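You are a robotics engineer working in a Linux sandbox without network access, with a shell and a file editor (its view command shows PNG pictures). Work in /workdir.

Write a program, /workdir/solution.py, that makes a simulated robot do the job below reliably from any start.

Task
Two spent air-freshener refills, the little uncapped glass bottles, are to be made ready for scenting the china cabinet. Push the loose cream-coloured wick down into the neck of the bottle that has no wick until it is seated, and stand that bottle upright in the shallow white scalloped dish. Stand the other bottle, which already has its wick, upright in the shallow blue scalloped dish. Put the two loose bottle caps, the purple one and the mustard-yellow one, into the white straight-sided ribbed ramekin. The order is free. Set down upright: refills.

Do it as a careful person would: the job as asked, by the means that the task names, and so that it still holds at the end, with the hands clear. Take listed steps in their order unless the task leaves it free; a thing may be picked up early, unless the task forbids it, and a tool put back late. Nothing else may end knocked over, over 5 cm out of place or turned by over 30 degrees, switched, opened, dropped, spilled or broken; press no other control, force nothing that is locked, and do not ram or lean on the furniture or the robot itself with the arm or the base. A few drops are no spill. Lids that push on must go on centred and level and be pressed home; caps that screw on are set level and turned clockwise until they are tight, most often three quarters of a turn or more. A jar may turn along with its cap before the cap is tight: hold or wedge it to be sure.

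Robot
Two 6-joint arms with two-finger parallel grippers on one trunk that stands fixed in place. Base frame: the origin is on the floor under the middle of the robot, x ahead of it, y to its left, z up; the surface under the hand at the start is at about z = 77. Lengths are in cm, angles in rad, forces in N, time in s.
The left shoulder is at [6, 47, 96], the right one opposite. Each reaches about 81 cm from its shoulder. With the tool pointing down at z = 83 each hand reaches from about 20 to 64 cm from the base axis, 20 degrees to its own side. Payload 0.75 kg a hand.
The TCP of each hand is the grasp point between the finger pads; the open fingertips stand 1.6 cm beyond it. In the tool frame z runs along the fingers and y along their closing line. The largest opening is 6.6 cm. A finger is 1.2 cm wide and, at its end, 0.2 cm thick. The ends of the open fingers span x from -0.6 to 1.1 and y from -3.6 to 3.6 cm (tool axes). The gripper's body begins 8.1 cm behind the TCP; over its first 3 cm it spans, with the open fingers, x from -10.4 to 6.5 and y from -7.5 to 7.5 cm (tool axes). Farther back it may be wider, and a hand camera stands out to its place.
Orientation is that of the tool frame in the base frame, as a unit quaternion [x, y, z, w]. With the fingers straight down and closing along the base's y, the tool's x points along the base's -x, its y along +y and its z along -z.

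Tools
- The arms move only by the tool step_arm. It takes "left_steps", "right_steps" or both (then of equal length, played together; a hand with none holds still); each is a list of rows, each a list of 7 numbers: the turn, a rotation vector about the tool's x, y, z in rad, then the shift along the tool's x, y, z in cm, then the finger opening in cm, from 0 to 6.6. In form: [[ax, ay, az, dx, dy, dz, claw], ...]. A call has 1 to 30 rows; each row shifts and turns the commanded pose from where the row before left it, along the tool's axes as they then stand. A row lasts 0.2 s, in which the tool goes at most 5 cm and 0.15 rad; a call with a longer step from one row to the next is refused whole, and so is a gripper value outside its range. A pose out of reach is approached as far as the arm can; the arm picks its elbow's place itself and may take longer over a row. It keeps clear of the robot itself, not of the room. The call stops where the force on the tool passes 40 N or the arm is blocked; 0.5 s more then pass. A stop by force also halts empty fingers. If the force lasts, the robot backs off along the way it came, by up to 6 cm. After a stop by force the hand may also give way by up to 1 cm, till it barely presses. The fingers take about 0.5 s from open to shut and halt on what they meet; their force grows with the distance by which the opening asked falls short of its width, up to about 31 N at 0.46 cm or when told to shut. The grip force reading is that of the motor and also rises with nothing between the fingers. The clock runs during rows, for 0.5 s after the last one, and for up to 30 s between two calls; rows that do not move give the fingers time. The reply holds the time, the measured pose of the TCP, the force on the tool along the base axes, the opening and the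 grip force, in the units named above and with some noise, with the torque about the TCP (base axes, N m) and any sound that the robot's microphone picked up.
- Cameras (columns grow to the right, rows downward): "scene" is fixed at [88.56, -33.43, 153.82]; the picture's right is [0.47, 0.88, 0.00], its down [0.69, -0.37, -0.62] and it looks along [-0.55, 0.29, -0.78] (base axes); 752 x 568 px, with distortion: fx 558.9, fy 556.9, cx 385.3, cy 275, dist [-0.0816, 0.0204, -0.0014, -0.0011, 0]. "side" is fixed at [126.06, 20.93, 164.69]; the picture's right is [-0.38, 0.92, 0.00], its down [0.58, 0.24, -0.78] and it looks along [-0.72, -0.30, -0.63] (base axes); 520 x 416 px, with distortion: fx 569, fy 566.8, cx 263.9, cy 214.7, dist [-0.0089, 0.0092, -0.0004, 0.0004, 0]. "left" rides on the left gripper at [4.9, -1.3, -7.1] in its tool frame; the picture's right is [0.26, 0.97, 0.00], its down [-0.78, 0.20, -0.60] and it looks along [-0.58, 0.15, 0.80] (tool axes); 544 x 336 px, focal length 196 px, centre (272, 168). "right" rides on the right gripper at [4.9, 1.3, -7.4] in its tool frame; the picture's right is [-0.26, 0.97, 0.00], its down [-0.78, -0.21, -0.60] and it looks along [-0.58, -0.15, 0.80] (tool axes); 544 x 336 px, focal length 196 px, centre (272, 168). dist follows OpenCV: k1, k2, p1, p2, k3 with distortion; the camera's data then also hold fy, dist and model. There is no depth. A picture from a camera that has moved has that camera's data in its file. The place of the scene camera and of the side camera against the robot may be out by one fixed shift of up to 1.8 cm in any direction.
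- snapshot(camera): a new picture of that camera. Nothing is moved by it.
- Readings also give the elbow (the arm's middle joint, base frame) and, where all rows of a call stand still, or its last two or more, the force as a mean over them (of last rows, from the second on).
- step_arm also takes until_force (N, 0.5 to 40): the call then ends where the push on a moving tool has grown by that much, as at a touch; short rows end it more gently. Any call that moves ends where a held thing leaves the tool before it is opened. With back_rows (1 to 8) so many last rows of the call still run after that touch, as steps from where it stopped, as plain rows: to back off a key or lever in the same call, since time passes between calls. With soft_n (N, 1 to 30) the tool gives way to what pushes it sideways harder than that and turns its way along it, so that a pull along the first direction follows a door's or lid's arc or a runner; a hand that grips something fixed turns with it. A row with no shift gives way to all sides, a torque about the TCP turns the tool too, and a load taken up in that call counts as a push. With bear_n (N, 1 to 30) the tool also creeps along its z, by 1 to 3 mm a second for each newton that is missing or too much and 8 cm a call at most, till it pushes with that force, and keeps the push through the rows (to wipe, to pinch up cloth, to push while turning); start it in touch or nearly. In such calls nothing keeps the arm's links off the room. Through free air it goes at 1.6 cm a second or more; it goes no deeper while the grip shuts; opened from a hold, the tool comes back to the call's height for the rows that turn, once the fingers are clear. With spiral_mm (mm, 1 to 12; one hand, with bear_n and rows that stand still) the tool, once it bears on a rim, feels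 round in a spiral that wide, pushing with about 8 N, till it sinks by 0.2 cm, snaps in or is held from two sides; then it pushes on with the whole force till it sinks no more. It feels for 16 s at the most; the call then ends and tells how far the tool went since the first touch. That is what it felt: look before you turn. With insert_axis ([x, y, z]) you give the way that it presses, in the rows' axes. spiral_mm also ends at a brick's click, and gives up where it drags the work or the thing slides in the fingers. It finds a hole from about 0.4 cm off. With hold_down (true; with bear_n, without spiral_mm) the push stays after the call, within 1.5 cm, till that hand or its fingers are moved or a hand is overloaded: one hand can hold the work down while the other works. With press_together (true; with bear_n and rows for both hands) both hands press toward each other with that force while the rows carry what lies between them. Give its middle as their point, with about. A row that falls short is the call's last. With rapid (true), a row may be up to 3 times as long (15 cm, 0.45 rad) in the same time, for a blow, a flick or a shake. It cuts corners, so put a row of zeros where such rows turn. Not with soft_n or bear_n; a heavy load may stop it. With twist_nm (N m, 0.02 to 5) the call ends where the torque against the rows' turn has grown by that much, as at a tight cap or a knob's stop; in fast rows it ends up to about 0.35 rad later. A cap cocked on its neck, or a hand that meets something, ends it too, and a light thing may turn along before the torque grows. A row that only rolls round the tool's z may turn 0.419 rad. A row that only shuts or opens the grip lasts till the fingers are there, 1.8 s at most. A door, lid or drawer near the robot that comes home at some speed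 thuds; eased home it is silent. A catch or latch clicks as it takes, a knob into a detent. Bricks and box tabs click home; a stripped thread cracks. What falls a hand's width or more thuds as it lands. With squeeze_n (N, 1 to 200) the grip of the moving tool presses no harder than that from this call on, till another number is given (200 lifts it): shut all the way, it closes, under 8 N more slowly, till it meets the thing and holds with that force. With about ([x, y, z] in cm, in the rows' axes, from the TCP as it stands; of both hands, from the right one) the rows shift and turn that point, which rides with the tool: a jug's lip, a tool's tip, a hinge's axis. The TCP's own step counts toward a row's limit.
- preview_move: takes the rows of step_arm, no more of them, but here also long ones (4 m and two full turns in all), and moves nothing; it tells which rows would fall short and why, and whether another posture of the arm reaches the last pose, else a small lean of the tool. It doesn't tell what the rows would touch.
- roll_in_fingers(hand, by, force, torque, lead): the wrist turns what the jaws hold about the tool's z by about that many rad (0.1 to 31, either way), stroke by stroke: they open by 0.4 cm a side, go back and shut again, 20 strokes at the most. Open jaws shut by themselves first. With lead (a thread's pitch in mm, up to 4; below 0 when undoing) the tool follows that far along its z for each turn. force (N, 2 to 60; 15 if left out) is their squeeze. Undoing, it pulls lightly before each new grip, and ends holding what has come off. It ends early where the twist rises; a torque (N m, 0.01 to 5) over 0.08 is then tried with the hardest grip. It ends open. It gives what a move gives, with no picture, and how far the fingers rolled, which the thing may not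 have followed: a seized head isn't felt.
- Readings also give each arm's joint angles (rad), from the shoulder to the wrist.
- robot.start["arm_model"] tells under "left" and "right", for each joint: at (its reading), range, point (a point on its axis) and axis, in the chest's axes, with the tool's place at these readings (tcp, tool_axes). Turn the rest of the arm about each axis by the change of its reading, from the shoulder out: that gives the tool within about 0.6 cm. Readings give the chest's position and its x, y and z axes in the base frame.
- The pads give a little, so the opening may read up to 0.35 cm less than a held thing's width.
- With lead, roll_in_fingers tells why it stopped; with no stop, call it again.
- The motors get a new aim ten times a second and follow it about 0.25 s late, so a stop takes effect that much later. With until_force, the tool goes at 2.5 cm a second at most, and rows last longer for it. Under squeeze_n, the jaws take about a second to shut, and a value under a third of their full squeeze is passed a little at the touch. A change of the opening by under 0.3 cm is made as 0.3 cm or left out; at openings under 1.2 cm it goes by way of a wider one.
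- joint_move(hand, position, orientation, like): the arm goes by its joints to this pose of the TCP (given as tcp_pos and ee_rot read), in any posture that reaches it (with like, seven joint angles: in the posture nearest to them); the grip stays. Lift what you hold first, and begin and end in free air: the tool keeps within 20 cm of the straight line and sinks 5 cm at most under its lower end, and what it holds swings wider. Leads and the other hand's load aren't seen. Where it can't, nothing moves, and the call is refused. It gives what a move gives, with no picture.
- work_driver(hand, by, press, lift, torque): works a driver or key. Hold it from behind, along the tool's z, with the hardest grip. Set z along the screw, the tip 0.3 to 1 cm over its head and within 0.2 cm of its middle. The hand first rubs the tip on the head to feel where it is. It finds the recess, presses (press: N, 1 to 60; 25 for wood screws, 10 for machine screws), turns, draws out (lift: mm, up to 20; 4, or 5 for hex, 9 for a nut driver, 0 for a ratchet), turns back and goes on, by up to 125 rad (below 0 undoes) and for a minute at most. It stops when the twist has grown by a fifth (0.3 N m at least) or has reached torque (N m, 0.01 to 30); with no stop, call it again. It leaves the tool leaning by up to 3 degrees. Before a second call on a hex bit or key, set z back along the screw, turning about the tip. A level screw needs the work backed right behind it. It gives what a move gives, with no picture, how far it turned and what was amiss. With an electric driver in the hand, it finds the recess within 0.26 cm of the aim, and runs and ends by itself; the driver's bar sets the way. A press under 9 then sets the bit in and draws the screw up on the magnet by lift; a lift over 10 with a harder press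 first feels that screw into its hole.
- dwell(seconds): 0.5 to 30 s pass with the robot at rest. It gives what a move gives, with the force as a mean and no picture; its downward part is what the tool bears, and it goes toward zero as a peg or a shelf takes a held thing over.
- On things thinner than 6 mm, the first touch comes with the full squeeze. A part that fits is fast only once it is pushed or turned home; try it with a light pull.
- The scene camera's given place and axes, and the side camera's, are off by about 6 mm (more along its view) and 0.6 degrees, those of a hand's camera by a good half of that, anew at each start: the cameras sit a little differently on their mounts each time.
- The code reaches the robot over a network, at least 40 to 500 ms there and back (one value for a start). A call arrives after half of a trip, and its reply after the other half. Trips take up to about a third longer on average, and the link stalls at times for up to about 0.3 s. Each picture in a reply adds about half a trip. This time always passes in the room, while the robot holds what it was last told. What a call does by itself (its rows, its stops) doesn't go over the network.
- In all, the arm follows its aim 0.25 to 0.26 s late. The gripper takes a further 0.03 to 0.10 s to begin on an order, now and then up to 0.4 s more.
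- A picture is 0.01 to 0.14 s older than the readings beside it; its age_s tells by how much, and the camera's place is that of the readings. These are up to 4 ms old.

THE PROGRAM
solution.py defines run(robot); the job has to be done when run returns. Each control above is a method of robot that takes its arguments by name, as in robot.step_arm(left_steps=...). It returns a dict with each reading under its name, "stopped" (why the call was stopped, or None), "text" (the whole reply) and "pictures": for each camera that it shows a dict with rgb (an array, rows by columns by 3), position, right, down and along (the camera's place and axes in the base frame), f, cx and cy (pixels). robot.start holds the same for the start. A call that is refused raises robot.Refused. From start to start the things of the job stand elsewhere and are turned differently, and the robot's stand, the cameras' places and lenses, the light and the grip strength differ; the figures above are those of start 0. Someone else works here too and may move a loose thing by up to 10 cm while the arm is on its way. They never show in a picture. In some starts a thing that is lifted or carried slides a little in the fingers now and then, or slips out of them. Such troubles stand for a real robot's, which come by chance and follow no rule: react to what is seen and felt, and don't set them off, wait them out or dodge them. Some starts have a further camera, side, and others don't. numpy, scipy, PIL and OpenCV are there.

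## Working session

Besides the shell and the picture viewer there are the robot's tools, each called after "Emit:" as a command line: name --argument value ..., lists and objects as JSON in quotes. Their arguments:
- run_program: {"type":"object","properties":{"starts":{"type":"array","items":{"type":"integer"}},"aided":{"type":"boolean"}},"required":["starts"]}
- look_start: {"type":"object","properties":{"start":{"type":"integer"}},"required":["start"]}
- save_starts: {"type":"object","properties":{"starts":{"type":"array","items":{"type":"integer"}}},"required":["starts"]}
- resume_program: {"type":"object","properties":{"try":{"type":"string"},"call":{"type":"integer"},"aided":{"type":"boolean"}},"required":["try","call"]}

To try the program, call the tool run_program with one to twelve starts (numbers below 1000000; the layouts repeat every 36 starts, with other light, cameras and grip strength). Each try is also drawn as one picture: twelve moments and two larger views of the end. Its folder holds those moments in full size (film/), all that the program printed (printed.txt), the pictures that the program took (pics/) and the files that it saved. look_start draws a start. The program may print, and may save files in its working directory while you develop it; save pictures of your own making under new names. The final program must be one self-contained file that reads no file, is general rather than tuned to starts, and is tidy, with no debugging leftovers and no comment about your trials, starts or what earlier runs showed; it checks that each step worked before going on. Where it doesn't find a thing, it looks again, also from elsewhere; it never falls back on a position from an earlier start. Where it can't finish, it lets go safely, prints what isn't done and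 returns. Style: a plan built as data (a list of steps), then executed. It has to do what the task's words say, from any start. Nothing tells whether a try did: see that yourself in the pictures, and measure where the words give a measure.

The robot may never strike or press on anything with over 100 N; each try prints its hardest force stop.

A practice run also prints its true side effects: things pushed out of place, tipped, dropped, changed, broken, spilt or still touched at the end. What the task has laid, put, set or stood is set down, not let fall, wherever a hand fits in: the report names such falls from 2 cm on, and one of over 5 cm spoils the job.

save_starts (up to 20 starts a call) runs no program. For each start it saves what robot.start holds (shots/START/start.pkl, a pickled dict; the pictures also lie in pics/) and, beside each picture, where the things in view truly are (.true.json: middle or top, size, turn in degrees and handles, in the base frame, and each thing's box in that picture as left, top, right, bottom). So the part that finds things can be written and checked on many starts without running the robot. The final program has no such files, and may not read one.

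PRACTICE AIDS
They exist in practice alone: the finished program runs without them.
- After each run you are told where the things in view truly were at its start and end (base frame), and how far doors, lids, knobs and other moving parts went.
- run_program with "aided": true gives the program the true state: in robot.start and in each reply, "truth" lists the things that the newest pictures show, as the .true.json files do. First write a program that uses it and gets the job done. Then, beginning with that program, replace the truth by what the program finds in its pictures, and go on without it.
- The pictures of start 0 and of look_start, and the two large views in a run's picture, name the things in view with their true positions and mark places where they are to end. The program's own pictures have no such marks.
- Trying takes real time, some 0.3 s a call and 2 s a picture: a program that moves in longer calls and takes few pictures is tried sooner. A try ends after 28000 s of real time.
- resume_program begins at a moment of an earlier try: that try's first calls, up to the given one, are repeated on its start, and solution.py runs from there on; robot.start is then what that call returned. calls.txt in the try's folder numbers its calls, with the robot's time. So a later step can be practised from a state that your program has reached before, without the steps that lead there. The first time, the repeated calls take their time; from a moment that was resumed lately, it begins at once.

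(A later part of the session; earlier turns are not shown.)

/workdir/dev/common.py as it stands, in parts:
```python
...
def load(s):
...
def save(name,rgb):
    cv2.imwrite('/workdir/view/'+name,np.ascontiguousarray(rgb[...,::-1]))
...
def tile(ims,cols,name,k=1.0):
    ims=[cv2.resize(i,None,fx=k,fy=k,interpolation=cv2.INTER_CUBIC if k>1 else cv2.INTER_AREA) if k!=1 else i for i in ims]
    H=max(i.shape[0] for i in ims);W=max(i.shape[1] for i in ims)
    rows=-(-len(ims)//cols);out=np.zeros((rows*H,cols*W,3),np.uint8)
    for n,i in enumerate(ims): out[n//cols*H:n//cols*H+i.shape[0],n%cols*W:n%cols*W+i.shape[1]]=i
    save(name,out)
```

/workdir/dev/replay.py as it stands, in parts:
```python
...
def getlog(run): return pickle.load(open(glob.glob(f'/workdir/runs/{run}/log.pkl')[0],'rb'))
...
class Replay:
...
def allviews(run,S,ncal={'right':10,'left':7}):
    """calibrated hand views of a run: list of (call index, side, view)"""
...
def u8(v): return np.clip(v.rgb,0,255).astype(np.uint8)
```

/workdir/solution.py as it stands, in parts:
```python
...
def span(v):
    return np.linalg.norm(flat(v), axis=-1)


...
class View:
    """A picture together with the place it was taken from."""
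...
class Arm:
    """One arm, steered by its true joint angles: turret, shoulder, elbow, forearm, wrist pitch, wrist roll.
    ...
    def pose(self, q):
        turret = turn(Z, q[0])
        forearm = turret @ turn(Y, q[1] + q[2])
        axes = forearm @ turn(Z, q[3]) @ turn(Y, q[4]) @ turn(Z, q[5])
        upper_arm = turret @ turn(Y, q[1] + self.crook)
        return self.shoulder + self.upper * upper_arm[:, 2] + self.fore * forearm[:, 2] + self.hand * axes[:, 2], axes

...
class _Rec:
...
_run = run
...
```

```bash
cd /workdir/runs; cat 008_start1/notes.txt; for s in 5 25 20; do echo; grep -v ' down ' 008_start$s/notes.txt | head -22| cut -c1-170; done
```

```text
clear 0.43645450152569387
34 look err [-0.18 -0.05 -0.09] z 88.60 F [-10.4 -16.9  -1.1] op 2.52 wick [34.0, -20.0, 77.3] 180.0 90 [76.9, 77.8] bottle [55.1, -33.1, 80.0] 0 []
37 look2 err [0.04 0.1  0.04] z 82.73 F [1.9 3.5 5. ] op 2.52 wick [34.0, -20.0, 77.3] 180.0 90 [76.9, 77.8] bottle [55.1, -33.1, 80.0] 0 []
41 low err [0.06 0.06 0.04] z 79.93 F [-2.  -5.  -5.7] op 2.52 wick [34.0, -20.0, 77.3] 180.0 90 [76.9, 77.8] bottle [55.1, -33.1, 80.0] 0 []
42 down err [0.12 0.16 0.13] z 79.72 F [-4.1 -6.3  4. ] op 2.52 wick [34.0, -20.0, 77.3] 180.0 90 [76.9, 77.8] bottle [55.1, -33.1, 80.0] 0 []
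43 down err [0.15 0.15 0.15] z 79.44 F [-2.6 -4.8  5.3] op 2.52 wick [34.0, -20.0, 77.3] 180.0 90 [76.9, 77.8] bottle [55.1, -33.1, 80.0] 0 []
44 down err [0.15 0.16 0.2 ] z 79.20 F [-3.8 -4.7  4.2] op 2.52 wick [34.0, -20.0, 77.3] 180.0 90 [76.9, 77.8] bottle [55.1, -33.1, 80.0] 0 []
45 down err [0.11 0.11 0.2 ] z 78.89 F [-4.1 -6.7  4.9] op 2.52 wick [34.0, -20.0, 77.3] 180.0 90 [76.9, 77.8] bottle [55.1, -33.1, 80.0] 0 []
46 down err [0.13 0.15 0.24] z 78.63 F [-3.3 -5.6  4.9] op 2.52 wick [34.0, -20.0, 77.3] 180.0 90 [76.9, 77.8] bottle [55.1, -33.1, 80.0] 0 []
47 down err [0.22 0.23 0.5 ] z 78.59 F [-6.2 -9.5  8.9] op 2.52 wick [34.0, -20.0, 77.3] 180.0 90 [76.9, 77.8] bottle [55.1, -33.1, 80.0] 0 []
48 touch err [0.22 0.23 0.5 ] z 78.59 F [-6.2 -9.5  8.9] op 2.52 wick [34.0, -20.0, 77.3] 180.0 90 [76.9, 77.8] bottle [55.1, -33.1, 80.0] 0 []
50 shut err [0.26 0.26 0.45] z 78.54 F [ -7.7 -10.6   8.9] op 0.49 wick [34.3, -20.0, 77.3] 180.0 90 [76.9, 77.8] bottle [55.1, -33.1, 80.0] 0 []
52 lift err [-0.18 -0.03 -0.04] z 81.05 F [ 2.7  2.3 -7.7] op 0.49 wick [33.9, -20.3, 79.9] 180.0 90 [79.4, 80.4] bottle [55.1, -33.1, 80.0] 0 []
54 high err [-0.1  -0.04 -0.11] z 90.98 F [-2.1 -2.  -7.9] op 0.49 wick [33.9, -20.3, 89.8] 180.0 90 [89.4, 90.3] bottle [55.1, -33.1, 80.0] 0 []
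swing 0.44999999999999907 4.64583487540115 [ 0.04  0.37  2.09 -1.2  -0.63  0.74]
60 far err [-0.01  0.05  0.03] z 93.51 F [-10.9   2.1   1.4] op 0.49 wick [48.7, -39.7, 92.9] 150.0 1 [88.8, 96.9] bottle [55.1, -33.1, 80.0] 0 []
63 near err [ 0.05 -0.05 -0.06] z 90.41 F [-10.6  -2.1   3.8] op 0.49 wick [52.6, -36.6, 89.9] 150.0 1 [85.8, 93.9] bottle [55.1, -33.1, 80.0] 0 []
66 over err [0.02 0.03 0.02] z 90.50 F [-11.5  -1.9   3.8] op 0.49 wick [54.9, -34.6, 89.9] 150.0 1 [85.9, 93.9] bottle [55.1, -33.1, 80.0] 0 []
67 creep err [0.14 0.04 0.06] z 90.54 F [-7.8 -1.3  3.2] op 0.49 wick [55.0, -34.6, 90.0] 150.0 1 [85.9, 94.0] bottle [55.1, -33.1, 80.0] 0 []
72 over1 err [0.12 0.04 0.24] z 89.71 F [-3.3 -2.4 -8.1] op 0.49 wick [55.0, -34.6, 89.2] 150.0 1 [85.2, 93.2] bottle [55.1, -33.1, 80.0] 0 []
77 align err [ 0.01 -0.01 -0.01] z 89.47 F [-8.7 -0.2  3.4] op 0.49 wick [55.0, -33.1, 88.9] 150.0 1 [84.9, 92.9] bottle [55.1, -33.1, 80.0] 0 []
82 align err [0.02 0.04 0.06] z 89.53 F [ 1.2 -1.3  2.6] op 0.49 wick [55.1, -33.1, 88.9] 150.0 1 [84.9, 92.9] bottle [55.1, -33.1, 80.0] 0 []
85 in err [-0.06  0.22 -0.12] z 88.95 F [3.3 0.5 5.5] op 0.49 wick [55.1, -33.0, 88.4] 151.0 1 [84.4, 92.4] bottle [55.1, -33.1, 80.0] 0 []
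87 in err [-0.05  0.21  0.04] z 88.71 F [4.6 0.  5.9] op 0.49 wick [55.0, -33.0, 88.1] 151.0 1 [84.1, 92.1] bottle [55.1, -33.1, 80.0] 0 []
89 in err [-0.06  0.15 -0.  ] z 88.27 F [3.5 1.1 4.9] op 0.49 wick [55.0, -33.0, 87.7] 151.0 1 [83.7, 91.7] bottle [55.1, -33.1, 80.0] 0 []
91 in err [-0.05  0.11 -0.03] z 87.85 F [ 4.  -0.7  4.9] op 0.49 wick [55.0, -33.0, 87.3] 151.0 1 [83.3, 91.3] bottle [55.1, -33.1, 80.0] 0 []
93 in err [-0.08  0.1  -0.11] z 87.37 F [ 2.7 -0.1  4.9] op 0.49 wick [55.0, -33.1, 86.8] 150.0 1 [82.8, 90.8] bottle [55.1, -33.1, 80.0] 0 []
94 in err [-0.05  0.08 -0.12] z 86.95 F [2.6 0.  5.1] op 0.49 wick [55.0, -33.1, 86.4] 150.0 1 [82.4, 90.4] bottle [55.1, -33.1, 80.0] 0 []
96 in err [-0.05  0.07 -0.06] z 86.62 F [ 1.9 -0.4  5. ] op 0.49 wick [55.0, -33.1, 86.0] 150.0 1 [82.0, 90.0] bottle [55.1, -33.1, 80.0] 0 []
97 in err [-0.19  0.18 -0.08] z 86.20 F [-2.3  0.7  4.3] op 0.49 wick [54.9, -33.0, 85.6] 151.0 1 [81.6, 89.6] bottle [55.0, -33.1, 80.1] 2 []
99 in err [-0.19  0.15 -0.1 ] z 85.77 F [0.1 0.1 5.4] op 0.49 wick [54.9, -33.0, 85.2] 151.0 1 [81.2, 89.2] bottle [55.0, -33.1, 80.1] 2 []
100 in err [-0.21  0.14 -0.22] z 85.26 F [-2.4 -0.4  5.3] op 0.49 wick [54.8, -33.0, 84.7] 151.0 1 [80.6, 88.7] bottle [55.0, -33.1, 80.1] 2 []
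102 in err [-0.22  0.13 -0.26] z 84.82 F [-1.4  1.   4.9] op 0.49 wick [54.8, -33.0, 84.2] 151.0 1 [80.2, 88.2] bottle [55.0, -33.1, 80.1] 2 []
103 end err [-0.22  0.13 -0.26] z 84.82 F [-1.4  1.   4.9] op 0.49 wick [54.8, -33.0, 84.2] 151.0 1 [80.2, 88.2] bottle [55.0, -33.1, 80.1] 2 []
105 open err [-0.09  0.13 -0.15] z 84.92 F [1.4 1.1 6.2] op 2.5 wick [55.2, -33.1, 81.4] 163.0 5 [77.4, 85.4] bottle [55.1, -33.1, 80.0] 0 []
108 back err [-0.1   0.11 -0.15] z 87.92 F [12.5  2.2 -6.8] op 2.5 wick [55.2, -33.1, 81.4] 163.0 5 [77.4, 85.4] bottle [55.1, -33.1, 80.0] 0 []

clear 0.43645450152569387
34 look err [-0.06  0.15 -0.09] z 88.60 F [-11.7 -17.1   0.2] op 2.52 wick [34.0, -20.0, 77.3] 180.0 90 [76.9, 77.8] bottle [31.6, -38.6, 80.0] 0 []
37 look2 err [ 0.09  0.02 -0.27] z 82.42 F [-2.8 -2.6  2.6] op 2.52 wick [34.0, -20.0, 77.3] 180.0 90 [76.9, 77.8] bottle [31.6, -38.6, 80.0] 0 []
42 low err [ 0.08  0.09 -0.03] z 79.87 F [-1.4 -0.6 -5.5] op 2.52 wick [34.0, -20.0, 77.3] 180.0 90 [76.9, 77.8] bottle [31.6, -38.6, 80.0] 0 []
48 touch err [0.27 0.29 0.43] z 78.82 F [-5.8 -6.7  9. ] op 2.52 wick [34.0, -20.0, 77.3] 180.0 90 [76.9, 77.8] bottle [31.6, -38.6, 80.0] 0 []
50 shut err [0.4  0.31 0.39] z 78.78 F [-4.1 -5.1  8.3] op 0.48 wick [34.2, -20.0, 77.3] 179.0 90 [76.9, 77.8] bottle [31.6, -38.6, 80.0] 0 []
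52 lift err [ 0.    0.07 -0.27] z 81.12 F [ 3.1  3.  -9.4] op 0.48 wick [33.8, -20.2, 79.7] 179.0 91 [79.2, 80.2] bottle [31.6, -38.6, 80.0] 0 []
54 high err [ 0.02 -0.01 -0.14] z 91.25 F [-0.8  1.5 -8.2] op 0.48 wick [33.8, -20.3, 89.8] 179.0 91 [89.3, 90.3] bottle [31.6, -38.6, 80.0] 0 []
swing -0.7500000000000002 4.64583487540115 [ 1.08  0.01  2.72 -1.39  1.07  2.67]
58 far err [ 0.03  0.25 -0.1 ] z 93.37 F [ 1.   8.2 -3.9] op 0.48 wick [23.9, -35.5, 92.5] 87.0 1 [88.5, 96.5] bottle [31.6, -38.6, 80.0] 0 []
61 near err [-0.01  0.28  0.08] z 90.55 F [-2.3  2.   7.8] op 0.48 wick [28.4, -37.6, 89.6] 88.0 1 [85.6, 93.6] bottle [31.6, -38.6, 80.0] 0 []
64 over err [0.05 0.34 0.08] z 90.56 F [-2.7  0.4  2.8] op 0.48 wick [31.1, -38.9, 89.6] 87.0 1 [85.6, 93.6] bottle [31.6, -38.6, 80.0] 0 []
65 creep err [0.01 0.28 0.05] z 90.53 F [-3.1  0.2  2.6] op 0.48 wick [31.2, -38.9, 89.6] 87.0 1 [85.6, 93.6] bottle [31.6, -38.6, 80.0] 0 []
70 over1 err [-0.01 -0.05 -0.06] z 89.41 F [ -0.7   1.1 -10.6] op 0.48 wick [31.0, -39.4, 88.5] 87.0 1 [84.5, 92.5] bottle [31.6, -38.6, 80.0] 0 []
75 align err [-0.03  0.01 -0.08] z 89.39 F [ 4.9  8.5 -6. ] op 0.48 wick [31.7, -38.5, 88.5] 87.0 1 [84.5, 92.5] bottle [31.6, -38.6, 80.0] 0 []
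80 align err [-0.12 -0.09 -0.07] z 89.40 F [ 4.3  5.6 -9.2] op 0.48 wick [31.5, -38.7, 88.5] 87.0 1 [84.5, 92.5] bottle [31.6, -38.6, 80.0] 0 []
83 in err [-0.04  0.11  0.2 ] z 89.27 F [-0.6  0.4  8. ] op 0.48 wick [31.6, -38.5, 88.3] 87.0 1 [84.3, 92.3] bottle [31.6, -38.6, 80.0] 0 []
85 in err [-0.04  0.09  0.2 ] z 88.87 F [0.8 2.9 7.5] op 0.48 wick [31.6, -38.5, 87.9] 87.0 1 [83.9, 91.9] bottle [31.6, -38.6, 80.0] 0 []
87 in err [-0.04  0.03  0.12] z 88.39 F [2.3 2.1 7.4] op 0.48 wick [31.5, -38.6, 87.4] 87.0 1 [83.4, 91.4] bottle [31.6, -38.6, 80.0] 0 []
89 in err [-0.06  0.07  0.19] z 88.07 F [ 1.5 -0.4  9. ] op 0.48 wick [31.5, -38.6, 87.1] 87.0 1 [83.1, 91.1] bottle [31.6, -38.6, 80.0] 0 []
91 in err [0.04 0.06 0.58] z 88.05 F [-3.3 -0.4 15.9] op 0.48 wick [31.7, -38.5, 87.1] 87.0 1 [83.1, 91.1] bottle [31.6, -38.6, 80.1] 0 []
92 in err [0.21 0.14 0.92] z 87.99 F [-5.9 -5.6 26.9] op 0.48 wick [31.8, -38.4, 87.1] 88.0 3 [83.1, 91.1] bottle [31.6, -38.6, 80.1] 0 []

clear 0.43645450152569387
34 look err [-0.01 -0.04 -0.05] z 88.65 F [-10.2 -15.9  -1.1] op 2.51 wick [34.0, -25.0, 77.3] 180.0 90 [76.9, 77.8] bottle [50.1, -40.3, 80.0] 0 []
37 look2 err [0.13 0.09 0.06] z 82.75 F [0.7 3.5 5.5] op 2.51 wick [34.0, -25.0, 77.3] 180.0 90 [76.9, 77.8] bottle [50.1, -40.3, 80.0] 0 []
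39 low err [0.08 0.02 0.04] z 79.93 F [-0.4  0.5  4.3] op 2.51 wick [34.0, -25.0, 77.3] 180.0 90 [76.9, 77.8] bottle [50.1, -40.3, 80.0] 0 []
46 touch err [0.17 0.09 0.3 ] z 78.39 F [1.3 2.6 7. ] op 2.51 wick [34.0, -25.0, 77.3] 180.0 90 [76.9, 77.8] bottle [50.1, -40.3, 80.0] 0 []
48 shut err [0.24 0.07 0.22] z 78.32 F [1.7 3.2 9.7] op 0.49 wick [35.0, -25.0, 77.3] 178.0 90 [76.9, 77.8] bottle [50.1, -40.3, 80.0] 0 []
50 lift err [-0.07 -0.11 -0.25] z 80.84 F [-1.8 -2.2 -8.2] op 0.49 wick [34.7, -25.2, 79.9] 178.0 91 [79.4, 80.4] bottle [50.1, -40.3, 80.0] 0 []
52 high err [-0.06  0.09 -0.29] z 90.80 F [-1.9 -2.9 -8.8] op 0.49 wick [34.6, -25.1, 89.9] 178.0 91 [89.3, 90.4] bottle [50.1, -40.3, 80.0] 0 []
swing 0.44999999999999907 4.64583487540115 [-0.13  0.24  2.34 -1.13 -0.7   0.6 ]
58 far err [-0.14  0.06 -0.06] z 93.42 F [-10.    5.8   2. ] op 0.49 wick [43.6, -46.1, 93.3] 150.0 0 [89.3, 97.3] bottle [50.1, -40.3, 80.0] 0 []
61 near err [-0.18 -0.02 -0.16] z 90.31 F [-11.6   0.1   4.8] op 0.49 wick [47.7, -43.4, 90.2] 150.0 0 [86.2, 94.2] bottle [50.1, -40.3, 80.0] 0 []
64 over err [-0.13  0.01 -0.09] z 90.38 F [-11.1   0.2   3.1] op 0.49 wick [50.3, -41.7, 90.3] 150.0 1 [86.3, 94.3] bottle [50.1, -40.3, 80.0] 0 []
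65 creep err [-0.01  0.08 -0.01] z 90.46 F [-8.2  0.8  3.3] op 0.49 wick [50.4, -41.7, 90.3] 150.0 0 [86.3, 94.3] bottle [50.1, -40.3, 80.0] 0 []
70 over1 err [-0.06  0.13  0.05] z 89.52 F [-0.8  1.7 -7.6] op 0.49 wick [50.3, -41.6, 89.4] 150.0 1 [85.4, 93.4] bottle [50.1, -40.3, 80.0] 0 []
75 align err [ 0.03 -0.09  0.22] z 89.69 F [-6.7  2.   4.7] op 0.49 wick [50.3, -40.6, 89.5] 149.0 0 [85.5, 93.6] bottle [50.1, -40.3, 80.0] 0 []
80 align err [ 0.07 -0.    0.11] z 89.58 F [-9.4  2.   5.4] op 0.49 wick [50.1, -40.1, 89.4] 149.0 1 [85.4, 93.4] bottle [50.1, -40.3, 80.0] 0 []
83 in err [ 0.18 -0.07  0.22] z 89.30 F [1.3 0.  6.3] op 0.49 wick [50.2, -40.2, 89.1] 149.0 0 [85.1, 93.1] bottle [50.1, -40.3, 80.0] 0 []
85 in err [ 0.21 -0.09  0.14] z 88.81 F [1.3 0.9 7. ] op 0.49 wick [50.2, -40.2, 88.7] 149.0 0 [84.7, 92.7] bottle [50.1, -40.3, 80.0] 0 []
87 in err [ 0.24 -0.09  0.14] z 88.41 F [1.8 1.  6.8] op 0.49 wick [50.3, -40.2, 88.3] 149.0 0 [84.3, 92.3] bottle [50.1, -40.3, 80.0] 0 []
89 in err [ 0.25 -0.12  0.19] z 88.06 F [ 3.9 -0.4  6.7] op 0.49 wick [50.3, -40.3, 88.0] 149.0 0 [84.0, 92.0] bottle [50.1, -40.3, 80.0] 0 []
91 in err [ 0.21 -0.11  0.2 ] z 87.67 F [4.1 1.2 6.4] op 0.49 wick [50.3, -40.3, 87.6] 149.0 0 [83.6, 91.6] bottle [50.1, -40.3, 80.0] 0 []
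92 in err [ 0.26 -0.21  0.28] z 87.35 F [4.5 0.6 6.6] op 0.49 wick [50.3, -40.3, 87.2] 149.0 0 [83.2, 91.2] bottle [50.1, -40.3, 80.0] 0 []

clear 0.43645450152569387
34 look err [-0.03 -0.09 -0.15] z 88.54 F [-11.6 -18.8  -1.4] op 2.55 wick [34.0, -20.0, 77.3] -180.0 90 [76.9, 77.8] bottle [53.6, -31.8, 80.0] 0 []
37 look2 err [ 0.19 -0.03 -0.12] z 82.58 F [2.2 3.2 5.3] op 2.55 wick [34.0, -20.0, 77.3] -180.0 90 [76.9, 77.8] bottle [53.6, -31.8, 80.0] 0 []
41 low err [-0.05  0.01  0.04] z 79.94 F [ 2.3  2.4 -5.5] op 2.55 wick [34.0, -20.0, 77.3] -180.0 90 [76.9, 77.8] bottle [53.6, -31.8, 80.0] 0 []
44 touch err [0.06 0.2  0.44] z 79.74 F [-1.1  0.   8.5] op 2.55 wick [34.0, -20.0, 77.3] -180.0 90 [76.9, 77.8] bottle [53.6, -31.8, 80.0] 0 []
46 shut err [0.08 0.19 0.45] z 79.74 F [ -8.8 -10.6   9.9] op 0.0 wick [34.0, -20.0, 77.3] -180.0 90 [76.9, 77.8] bottle [53.6, -31.8, 80.0] 0 []
48 lift err [-0.33 -0.25 -0.37] z 81.92 F [-2.  -4.  -9.2] op 0.0 wick [34.0, -20.0, 77.3] -180.0 90 [76.9, 77.8] bottle [53.6, -31.8, 80.0] 0 []
50 high err [-0.31 -0.16 -0.42] z 91.88 F [-1.8 -3.  -8.8] op 0.0 wick [34.0, -20.0, 77.3] -180.0 90 [76.9, 77.8] bottle [53.6, -31.8, 80.0] 0 []
swing 0.44999999999999907 3.6980275499900315 [ 0.07  0.35  2.14 -1.19 -0.64  0.71]
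55 far err [-0.27  0.1  -0.21] z 93.26 F [-10.5   3.4   2.9] op 0.0 wick [34.0, -20.0, 77.3] -180.0 90 [76.9, 77.8] bottle [53.6, -31.8, 80.0] 0 []
58 near err [-0.24  0.   -0.16] z 90.32 F [-12.1  -2.4   3.8] op 0.0 wick [34.0, -20.0, 77.3] -180.0 90 [76.9, 77.8] bottle [53.6, -31.8, 80.0] 0 []
61 over err [-0.22  0.06 -0.22] z 90.26 F [-13.2  -3.6   3.5] op 0.0 wick [34.0, -20.0, 77.3] -180.0 90 [76.9, 77.8] bottle [53.6, -31.8, 80.0] 0 []
62 creep err [-0.14  0.06 -0.22] z 90.26 F [-9.2 -2.4  3.4] op 0.0 wick [34.0, -20.0, 77.3] -180.0 90 [76.9, 77.8] bottle [53.6, -31.8, 80.0] 0 []
67 over1 err [-0.   -0.08 -0.17] z 89.31 F [ -1.9  -1.3 -10.3] op 0.0 wick [34.0, -20.0, 77.3] -180.0 90 [76.9, 77.8] bottle [53.6, -31.8, 80.0] 0 []
72 align err [-0.03 -0.09  0.04] z 89.51 F [25.6 -3.6 -7.3] op 0.0 wick [34.0, -20.0, 77.3] -180.0 90 [76.9, 77.8] bottle [53.6, -31.8, 80.0] 0 []
```

```bash
cd /workdir/dev; cat > t2.py <<'EOF'
from replay import *
import solution as S,cv2,time
ims=[]
for s,idx in ((1,(36,47,49,53,62,65,81,90,92,102,107)),(5,(79,84,88,90))):
    A,V,R=allviews(f'008_start{s}',S)
    pickle.dump((V,R.truth),open(f'sv8_{s}.pkl','wb'))
    for i,h,v in V:
        if i in idx:
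            im=u8(v).copy();c,_=cv2.findContours(v.hidden,cv2.RETR_LIST,cv2.CHAIN_APPROX_NONE);cv2.drawContours(im,c,-1,(0,255,0),1)
            im=cv2.resize(im[:170,150:350],None,fx=1.8,fy=1.8,interpolation=cv2.INTER_CUBIC);cv2.putText(im,f'{s}:{i}',(2,14),0,.5,(255,255,0));ims.append(im)
tile(ims,4,'a.png')
EOF
python t2.py
```

```text
(no output)
```

View /workdir/view/a.png

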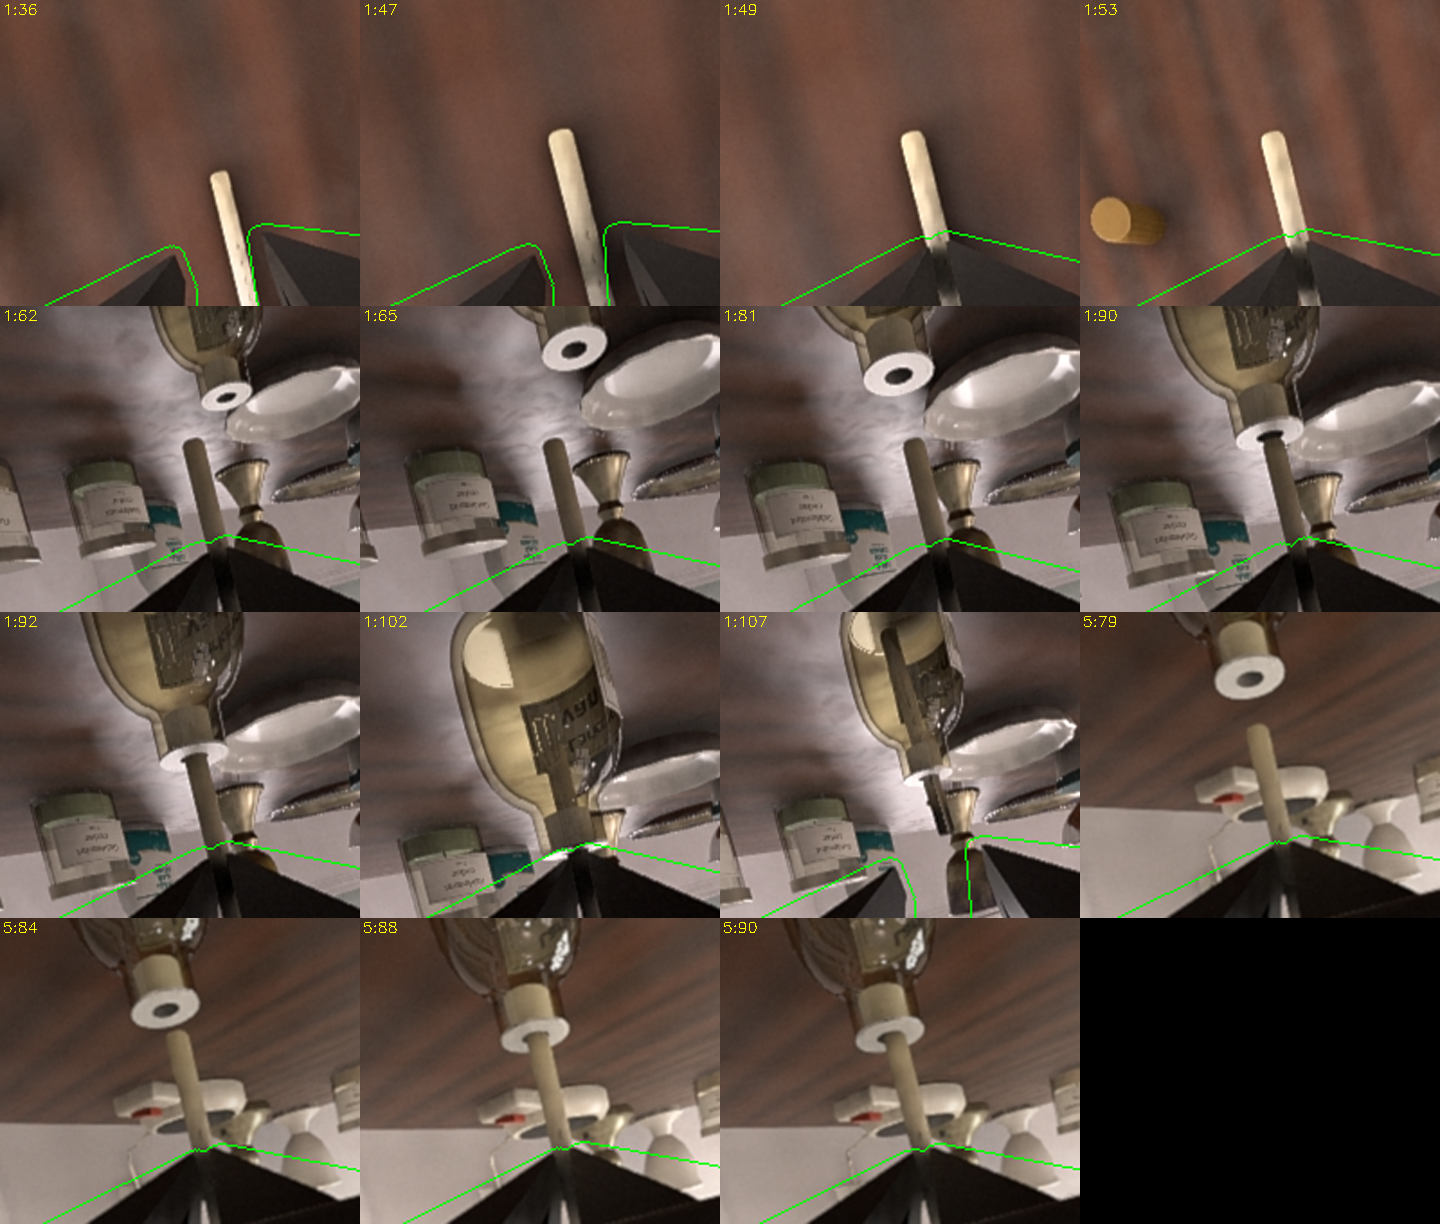

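```bash
cd /workdir/dev; mkdir -p /tmp/w; cat > t3.py <<'EOF'
from replay import *
import solution as S,os
os.chdir('/tmp/w')
rows=[]
def hook(name):
    f=getattr(S.Arm,name)
    def g(self,*a,**k):
        q0=self.read_joints;f(self,*a,**k)
        if self.side=='right':
            q=self.joints;tcp,ax=self.pose(q);r=(S.span(tcp-self.shoulder)+S.span(tcp-self.hand*ax[:,2]-self.shoulder))/2
            rows.append(np.r_[name=='hop',self.read_joints-q0,(self.read_joints-self.command)*1e3,r,r-self.upper*np.sin(q[1]+self.crook),self.rising,q])
    setattr(S.Arm,name,g)
hook('send');hook('hop')
for s in (1,5,20,25):
    rows.clear()
    try: S._run(S._Rec(Replay(f'008_start{s}')))
    except BaseException as e: pass
    r=np.array(rows);print('start',s,len(r));np.save(f'/tmp/w/lag{s}.npy',r)
    for j in range(6):
        g={1:r[:,13],2:r[:,14]}.get(j,np.ones(len(r)));o=[]
        for hop in (1,0):
          for sg in (1,-1):
            m=(r[:,0]==hop)&(r[:,1+j]*sg>0.002)&(r[:,15+j]==(sg>0));y=r[m,7+j]/(g[m] if j==1 or (j==2 and sg<0) else 1)
            o.append('%s%+d n%2d %6.2f sd %4.2f'%('hop' if hop else 'row',sg,m.sum(),np.median(y),1.48*np.median(abs(y-np.median(y)))) if m.sum() else '-')
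        print('  ',j,' | '.join(o))
EOF
python t3.py
```

```text
start 1 57
   0 hop+1 n 5  -3.38 sd 0.91 | hop-1 n 7   4.08 sd 2.11 | row+1 n 8  -2.71 sd 2.02 | row-1 n 7   2.86 sd 2.17
   1 hop+1 n 7   0.04 sd 0.09 | hop-1 n 5   0.85 sd 0.10 | row+1 n30   0.09 sd 0.04 | row-1 n 7   0.85 sd 0.09
   2 hop+1 n 5  -5.03 sd 5.00 | hop-1 n 5   0.46 sd 0.05 | row+1 n 8  -2.46 sd 3.03 | row-1 n11   0.45 sd 0.18
   3 hop+1 n 5  -4.21 sd 4.75 | hop-1 n 6   2.30 sd 4.11 | row+1 n21  -5.78 sd 8.20 | row-1 n15   0.80 sd 3.78
   4 hop+1 n 6   0.14 sd 4.58 | hop-1 n 6   9.16 sd 4.67 | row+1 n11  -1.67 sd 6.16 | row-1 n27   6.16 sd 5.64
   5 hop+1 n 6  -3.57 sd 6.56 | hop-1 n 6   8.11 sd 3.01 | row+1 n15  -0.85 sd 6.23 | row-1 n21   4.03 sd 8.91
start 5 48
   0 hop+1 n 5  -4.77 sd 2.97 | hop-1 n 5   4.46 sd 1.54 | row+1 n 8  -0.77 sd 3.86 | row-1 n 9   3.10 sd 2.86
   1 hop+1 n 6   0.01 sd 0.12 | hop-1 n 4   0.96 sd 0.05 | row+1 n19  -0.13 sd 0.19 | row-1 n 4   1.01 sd 0.12
   2 hop+1 n 5  -4.18 sd 1.28 | hop-1 n 5   0.50 sd 0.13 | row+1 n11  -2.36 sd 2.04 | row-1 n13   0.34 sd 0.25
   3 hop+1 n 5  -2.44 sd 4.78 | hop-1 n 4   7.26 sd 1.49 | row+1 n 8   0.68 sd 2.55 | row-1 n21   4.00 sd 3.88
   4 hop+1 n 6  -3.56 sd 2.73 | hop-1 n 4   7.33 sd 2.66 | row+1 n11  -5.90 sd 2.45 | row-1 n21   1.95 sd 3.14
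   5 hop+1 n 4  -8.17 sd 2.10 | hop-1 n 6   3.78 sd 2.92 | row+1 n23  -1.25 sd 4.38 | row-1 n11   0.31 sd 3.27
start 20 34
   0 hop+1 n 5  -5.27 sd 0.75 | hop-1 n 6   3.55 sd 2.53 | row+1 n 6  -3.60 sd 1.48 | row-1 n 6   2.96 sd 1.97
   1 hop+1 n 7   0.01 sd 0.04 | hop-1 n 4   0.93 sd 0.04 | row+1 n10   0.06 sd 0.05 | row-1 n 4   0.91 sd 0.10
   2 hop+1 n 5  -4.82 sd 0.35 | hop-1 n 5   0.56 sd 0.10 | row+1 n 5  -6.84 sd 4.24 | row-1 n10   0.58 sd 0.15
   3 hop+1 n 5  -3.21 sd 3.28 | hop-1 n 5   2.75 sd 6.08 | row+1 n10  -3.95 sd 4.08 | row-1 n 8   2.25 sd 2.67
   4 hop+1 n 6  -4.09 sd 4.71 | hop-1 n 5   8.08 sd 2.09 | row+1 n 9  -4.64 sd 4.04 | row-1 n12   5.00 sd 4.87
   5 hop+1 n 5  -5.79 sd 5.50 | hop-1 n 6   5.17 sd 2.47 | row+1 n11  -2.67 sd 5.51 | row-1 n10   3.08 sd 3.16
start 25 52
   0 hop+1 n 5  -5.27 sd 3.40 | hop-1 n 7   3.50 sd 1.39 | row+1 n 8  -2.50 sd 0.84 | row-1 n12   2.52 sd 2.22
   1 hop+1 n 7  -0.00 sd 0.11 | hop-1 n 4   0.86 sd 0.03 | row+1 n24   0.07 sd 0.07 | row-1 n 5   1.00 sd 0.14
   2 hop+1 n 5  -4.97 sd 1.76 | hop-1 n 5   0.59 sd 0.07 | row+1 n12  -1.64 sd 1.65 | row-1 n 9   0.58 sd 0.09
   3 hop+1 n 5  -3.88 sd 4.26 | hop-1 n 6   5.86 sd 5.60 | row+1 n19   0.04 sd 4.02 | row-1 n14   3.47 sd 1.66
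   4 hop+1 n 6  -5.25 sd 4.27 | hop-1 n 6  10.11 sd 0.79 | row+1 n11  -1.46 sd 2.46 | row-1 n25   8.10 sd 3.19
   5 hop+1 n 6  -6.87 sd 6.12 | hop-1 n 6   5.38 sd 1.48 | row+1 n17  -2.86 sd 3.35 | row-1 n17  -2.15 sd 4.40
```

```bash
cd /workdir/dev; python - <<'EOF'
from replay import *
r=np.load('/tmp/w/lag1.npy')
for x in r[14:23].tolist()+r[31:].tolist():
    x=np.array(x);print(int(x[0]),(x[1:7]*1e3).round().astype(int),x[7:13].round(1),x[15:21].astype(int))
st,L=getlog('008_start1')
print(L[90][2]['pictures']['right'].keys(),{k:v for k,v in L[90][2]['pictures']['right'].items() if k!='rgb'})
print(L[89][2]['text'])
EOF
```

```text
0 [  0   2   0   4   9 -10] [ -4.9   5.3  10.6  -2.  -10.2   0.4] [1 1 0 1 1 0]
0 [ 2  0 -5 -5  1  7] [-4.2 38.9  6.9  4.   1.7 -8.6] [1 0 0 0 0 1]
0 [ 1  5 -2 -2 -6 10] [-3.2  5.4  4.5  2.4  1.9 -0.6] [1 1 0 0 0 1]
0 [ 0  6  0 -2 -6  6] [-3.2  5.2  4.2  0.8  2.   3.4] [1 1 0 0 0 1]
0 [ 0  5  0  0 -5  0] [-3.2  4.   4.   1.2  3.1  1.4] [1 1 0 0 0 1]
0 [ 0  7  0  0 -3 -2] [-3.2  4.7  3.9  1.7  6.2 -2.6] [1 1 0 0 0 1]
0 [ 0  5  0  0 -7  0] [-3.2  3.3  3.9  2.1  5.1 -4.5] [1 1 0 0 0 1]
0 [ 0  0  0 -2 -6  9] [-3.2 -3.1  4.   0.6  5.1  2.5] [1 1 0 0 0 1]
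0 [ 0  2 -2 -1 -1  1] [-3.2 -1.1  2.  -0.4  4.1  3.5] [1 1 0 0 0 1]
0 [ 57  46 -86   3  50  48] [ -3.2  -2.4  15.8 -12.6   4.3   4.6] [1 1 0 1 1 1]
0 [  0  26   6  31 -17 -51] [  0.8   2.8  -2.2 -17.    8.5  13.2] [1 1 1 1 0 0]
0 [ -4   0   5  19  -6 -18] [ 7.   0.4 -0.5 -8.  11.2  5.2] [0 1 1 1 0 0]
0 [ -3   4   0 -10  -3  11] [ 5.7  2.  13.5 -6.  10.9  1.9] [0 1 0 0 0 1]
0 [ 0 -2 -5  9 -7 -9] [ -0.   33.1  10.2 -10.9   3.5   7.7] [1 0 0 1 0 0]
0 [ 38   7  -6  50  31 -17] [-4.3  4.3 12.2 -1.8 -2.5  1.4] [1 1 0 1 1 0]
0 [  7  -2   0 -17   5  15] [-2.8 36.2 -1.4 -0.8 -0.9 -2.2] [1 0 1 0 1 1]
0 [ 0 -3  2  7 -3 -7] [ 3.1 33.4 -0.7 -6.7  7.7  5.3] [0 0 1 1 0 0]
0 [-1  3  0  3  2 -1] [ 3.6  1.9 12.3  6.5 -1.7 -6.3] [0 1 0 0 1 1]
0 [ 0  4 -2  0  0  0] [ 3.8  3.7 14.3  9.3 -2.2 -9.4] [0 1 0 0 1 1]
0 [ -2   1  -7 -23   0  19] [ 2.5 38.5 10.  -5.8 -2.1  3.9] [0 0 0 0 1 1]
0 [  0  -5   2  18   0 -18] [-3.2 36.4 -4.6 -5.8 -1.9  4.9] [1 0 1 1 1 0]
0 [  3   0   0 -11   5  14] [-1.5  2.6 -6.8 -5.8  3.2  5.2] [1 1 1 0 1 1]
0 [  2  16   2  21 -11 -27] [ 0.5  8.2 -6.3 -9.4  6.5  7.2] [1 1 1 1 0 0]
0 [  0   7   3  21  -5 -27] [ 0.5  4.6 -4.6 -4.7  6.1 -0.2] [1 1 1 1 0 0]
0 [  0  10   2  16  -1 -15] [ 0.5  3.9 -3.8 -4.6  9.7  4. ] [1 1 1 1 0 0]
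0 [  0  11   2  21  -4 -25] [ 0.5  4.1 -2.7  0.9 10.5 -2.1] [1 1 1 1 0 0]
0 [  0  12   2  17  -5 -21] [ 0.5  5.3 -1.5  2.8 10.5 -4.7] [1 1 1 1 0 0]
0 [  0  12   0  18  -5 -19] [ 0.5  6.3 -2.1  6.  10.5 -5.6] [1 1 1 1 0 0]
0 [  0   9   1  14  -4 -19] [ 0.5  4.2 -1.4  5.6 11.7 -7. ] [1 1 1 1 0 0]
0 [ 0 10  0 -4 -7  0] [  0.5   3.   -1.7 -12.4  10.   10.3] [1 1 1 1 0 0]
0 [  0  11   0  13  -3 -14] [  0.5   2.8  -1.7 -13.   12.3  13.2] [1 1 1 1 0 0]
0 [  0  14   0  15  -6 -19] [  0.5   5.4  -1.5 -11.3  11.8  10.7] [1 1 1 1 0 0]
0 [  0  12   0  14  -5 -18] [  0.5   6.   -1.2 -10.2  12.3   8.8] [1 1 1 1 0 0]
0 [  0   2   0  18  -7 -17] [ 0.5  8.  -1.2  7.8  5.3 -8.2] [1 1 1 1 0 0]
0 [ -75 -147  117 -133  -26   84] [ 3.9 39.2 -6.5 -0.3  4.3 -3.7] [0 0 1 0 0 1]
dict_keys(['position', 'right', 'down', 'along', 'f', 'cx', 'cy', 'age_s', 'rgb']) {'position': array([ 46.49, -37.96,  86.8 ]), 'right': array([-0.59,  0.79,  0.14]), 'down': array([ 0.04, -0.14,  0.99]), 'along': array([0.8 , 0.59, 0.06]), 'f': 196.3, 'cx': 272.0, 'cy': 168.0, 'age_s': 0.028}
time: 93.2
left_tcp_pos: [29.86, 47.12, 105.05]
left_ee_rot: [0.002, 0.998, 0.002, 0.057]
left_ft_force: [1.0, 0.6, 0.1]
left_torque: [-0.02, 0.02, 0.0]
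left_opening: 6.6
left_grip_force: 0.1
left_joint angles: [-0.002, -0.473, 0.0, 2.061, -0.003, 1.44, -0.005]
left_elbow: [-2.4, 46.99, 125.4]
right_tcp_pos: [53.73, -32.63, 86.9]
right_ee_rot: [-0.353, 0.805, 0.151, 0.451]
right_ft_force: [4.0, -0.7, 4.9]
right_torque: [-0.32, 0.11, -0.13]
right_opening: 0.49
right_grip_force: 29.1
right_joint angles: [0.089, 0.393, 0.0, 2.084, -1.213, -0.569, 0.67]
right_elbow: [22.89, -45.5, 121.42]
right joints allow a turn about the tool's z of: [2.269, -3.665]
chest position: [-0.01, -0.01, 96.01]
chest axes: [[1.0, 0.0, 0.0], [0.0, 1.0, 0.0], [0.0, 0.0, 1.0]]
```

```bash
cd /workdir/dev; python - <<'EOF'
from replay import *
import solution as S
from scipy.spatial.transform import Rotation as Rot
R=Replay('008_start1');a=S.Arm(R,'right');D=[];M=[]
for i,(n,kw,r) in enumerate(R.log):
    if n!='snapshot':
        a.reading=r;p,ax=a.pose(a.read_joints)
        D.append(np.r_[np.array(r['right_tcp_pos'])-p,1e3*(Rot.from_quat(r['right_ee_rot'])*Rot.from_matrix(ax).inv()).as_rotvec()])
    elif kw['camera']=='right':
        v=S.View(r['pictures']['right']);M.append(np.r_[ax.T@(v.position-np.array(a.reading['right_tcp_pos'])),1e3*Rot.from_matrix(ax.T@v.axes).as_rotvec()])
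np.set_printoptions(precision=3)
D=np.array(D);M=np.array(M);print(D.mean(0),D.std(0));print(M.mean(0),M.std(0));print((M-np.median(M,0))[:,:3].T)
m=R.start['arm_model']['right'];print(m)
EOF
```

```text
[-0.001 -0.004 -0.007  0.804 -0.222 -0.803] [0.026 0.032 0.034 0.981 1.165 1.299]
[   4.854    1.347   -7.434 -448.597 -583.968 1759.565] [0.036 0.023 0.023 1.37  1.048 0.998]
[[ 0.057  0.085  0.066  0.018  0.085  0.049 -0.002  0.003  0.031 -0.008 -0.086  0.002 -0.028 -0.016 -0.002  0.002  0.04  -0.037  0.008 -0.02  -0.058  0.029 -0.005 -0.015 -0.003  0.004  0.021 -0.011
   0.008 -0.003 -0.006  0.006 -0.029 -0.016]
 [-0.036 -0.029 -0.002  0.031 -0.057 -0.014  0.01  -0.018  0.022  0.019 -0.027 -0.012 -0.008  0.002  0.019  0.032 -0.02   0.006 -0.006 -0.02  -0.022  0.016  0.044  0.012  0.034 -0.005  0.014  0.035
   0.037 -0.013 -0.01  -0.002  0.018  0.007]
 [-0.02   0.033 -0.006  0.    -0.025  0.024  0.01  -0.004 -0.    -0.036 -0.035  0.005 -0.07  -0.003  0.003 -0.011 -0.074 -0.007  0.02  -0.008  0.006  0.013  0.011  0.    -0.032 -0.024 -0.005  0.009
   0.021  0.007  0.007  0.007 -0.003  0.001]]
{'at': [0.04294, -0.07365, 0.0, 1.48877, 0.00035, 1.7373, 0.04154], 'range': [[-3.05433, 3.05433], [-1.81514, 1.22173], [0.0, 0.0], [0.03491, 3.10669], [-3.05433, 3.05433], [-1.8326, 2.19911], [-3.05433, 3.05433]], 'point': [[6.0, -47.0, -4.81], [6.0, -47.0, 0.0], [6.0, -47.0, 0.0], [9.73, -46.84, 30.36], [29.47, -45.99, 33.46], [39.34, -45.57, 35.01], [39.23, -45.57, 24.53]], 'axis': [[0.0, 0.0, 1.0], [-0.0429, 0.9991, 0.0], [0.0, 0.0, 0.0], [-0.0429, 0.9991, 0.0], [0.987, 0.0424, 0.155], [-0.043, 0.9991, 0.0004], [-0.0108, 0.0, -0.9999]], 'slides': [False, False, False, False, False, False, False], 'tcp': [39.13, -45.57, 15.03], 'tool_axes': [[-1.0, -0.0006, 0.01], [-0.0006, 1.0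, 0.0], [-0.01, 0.0, -1.0]]}
```

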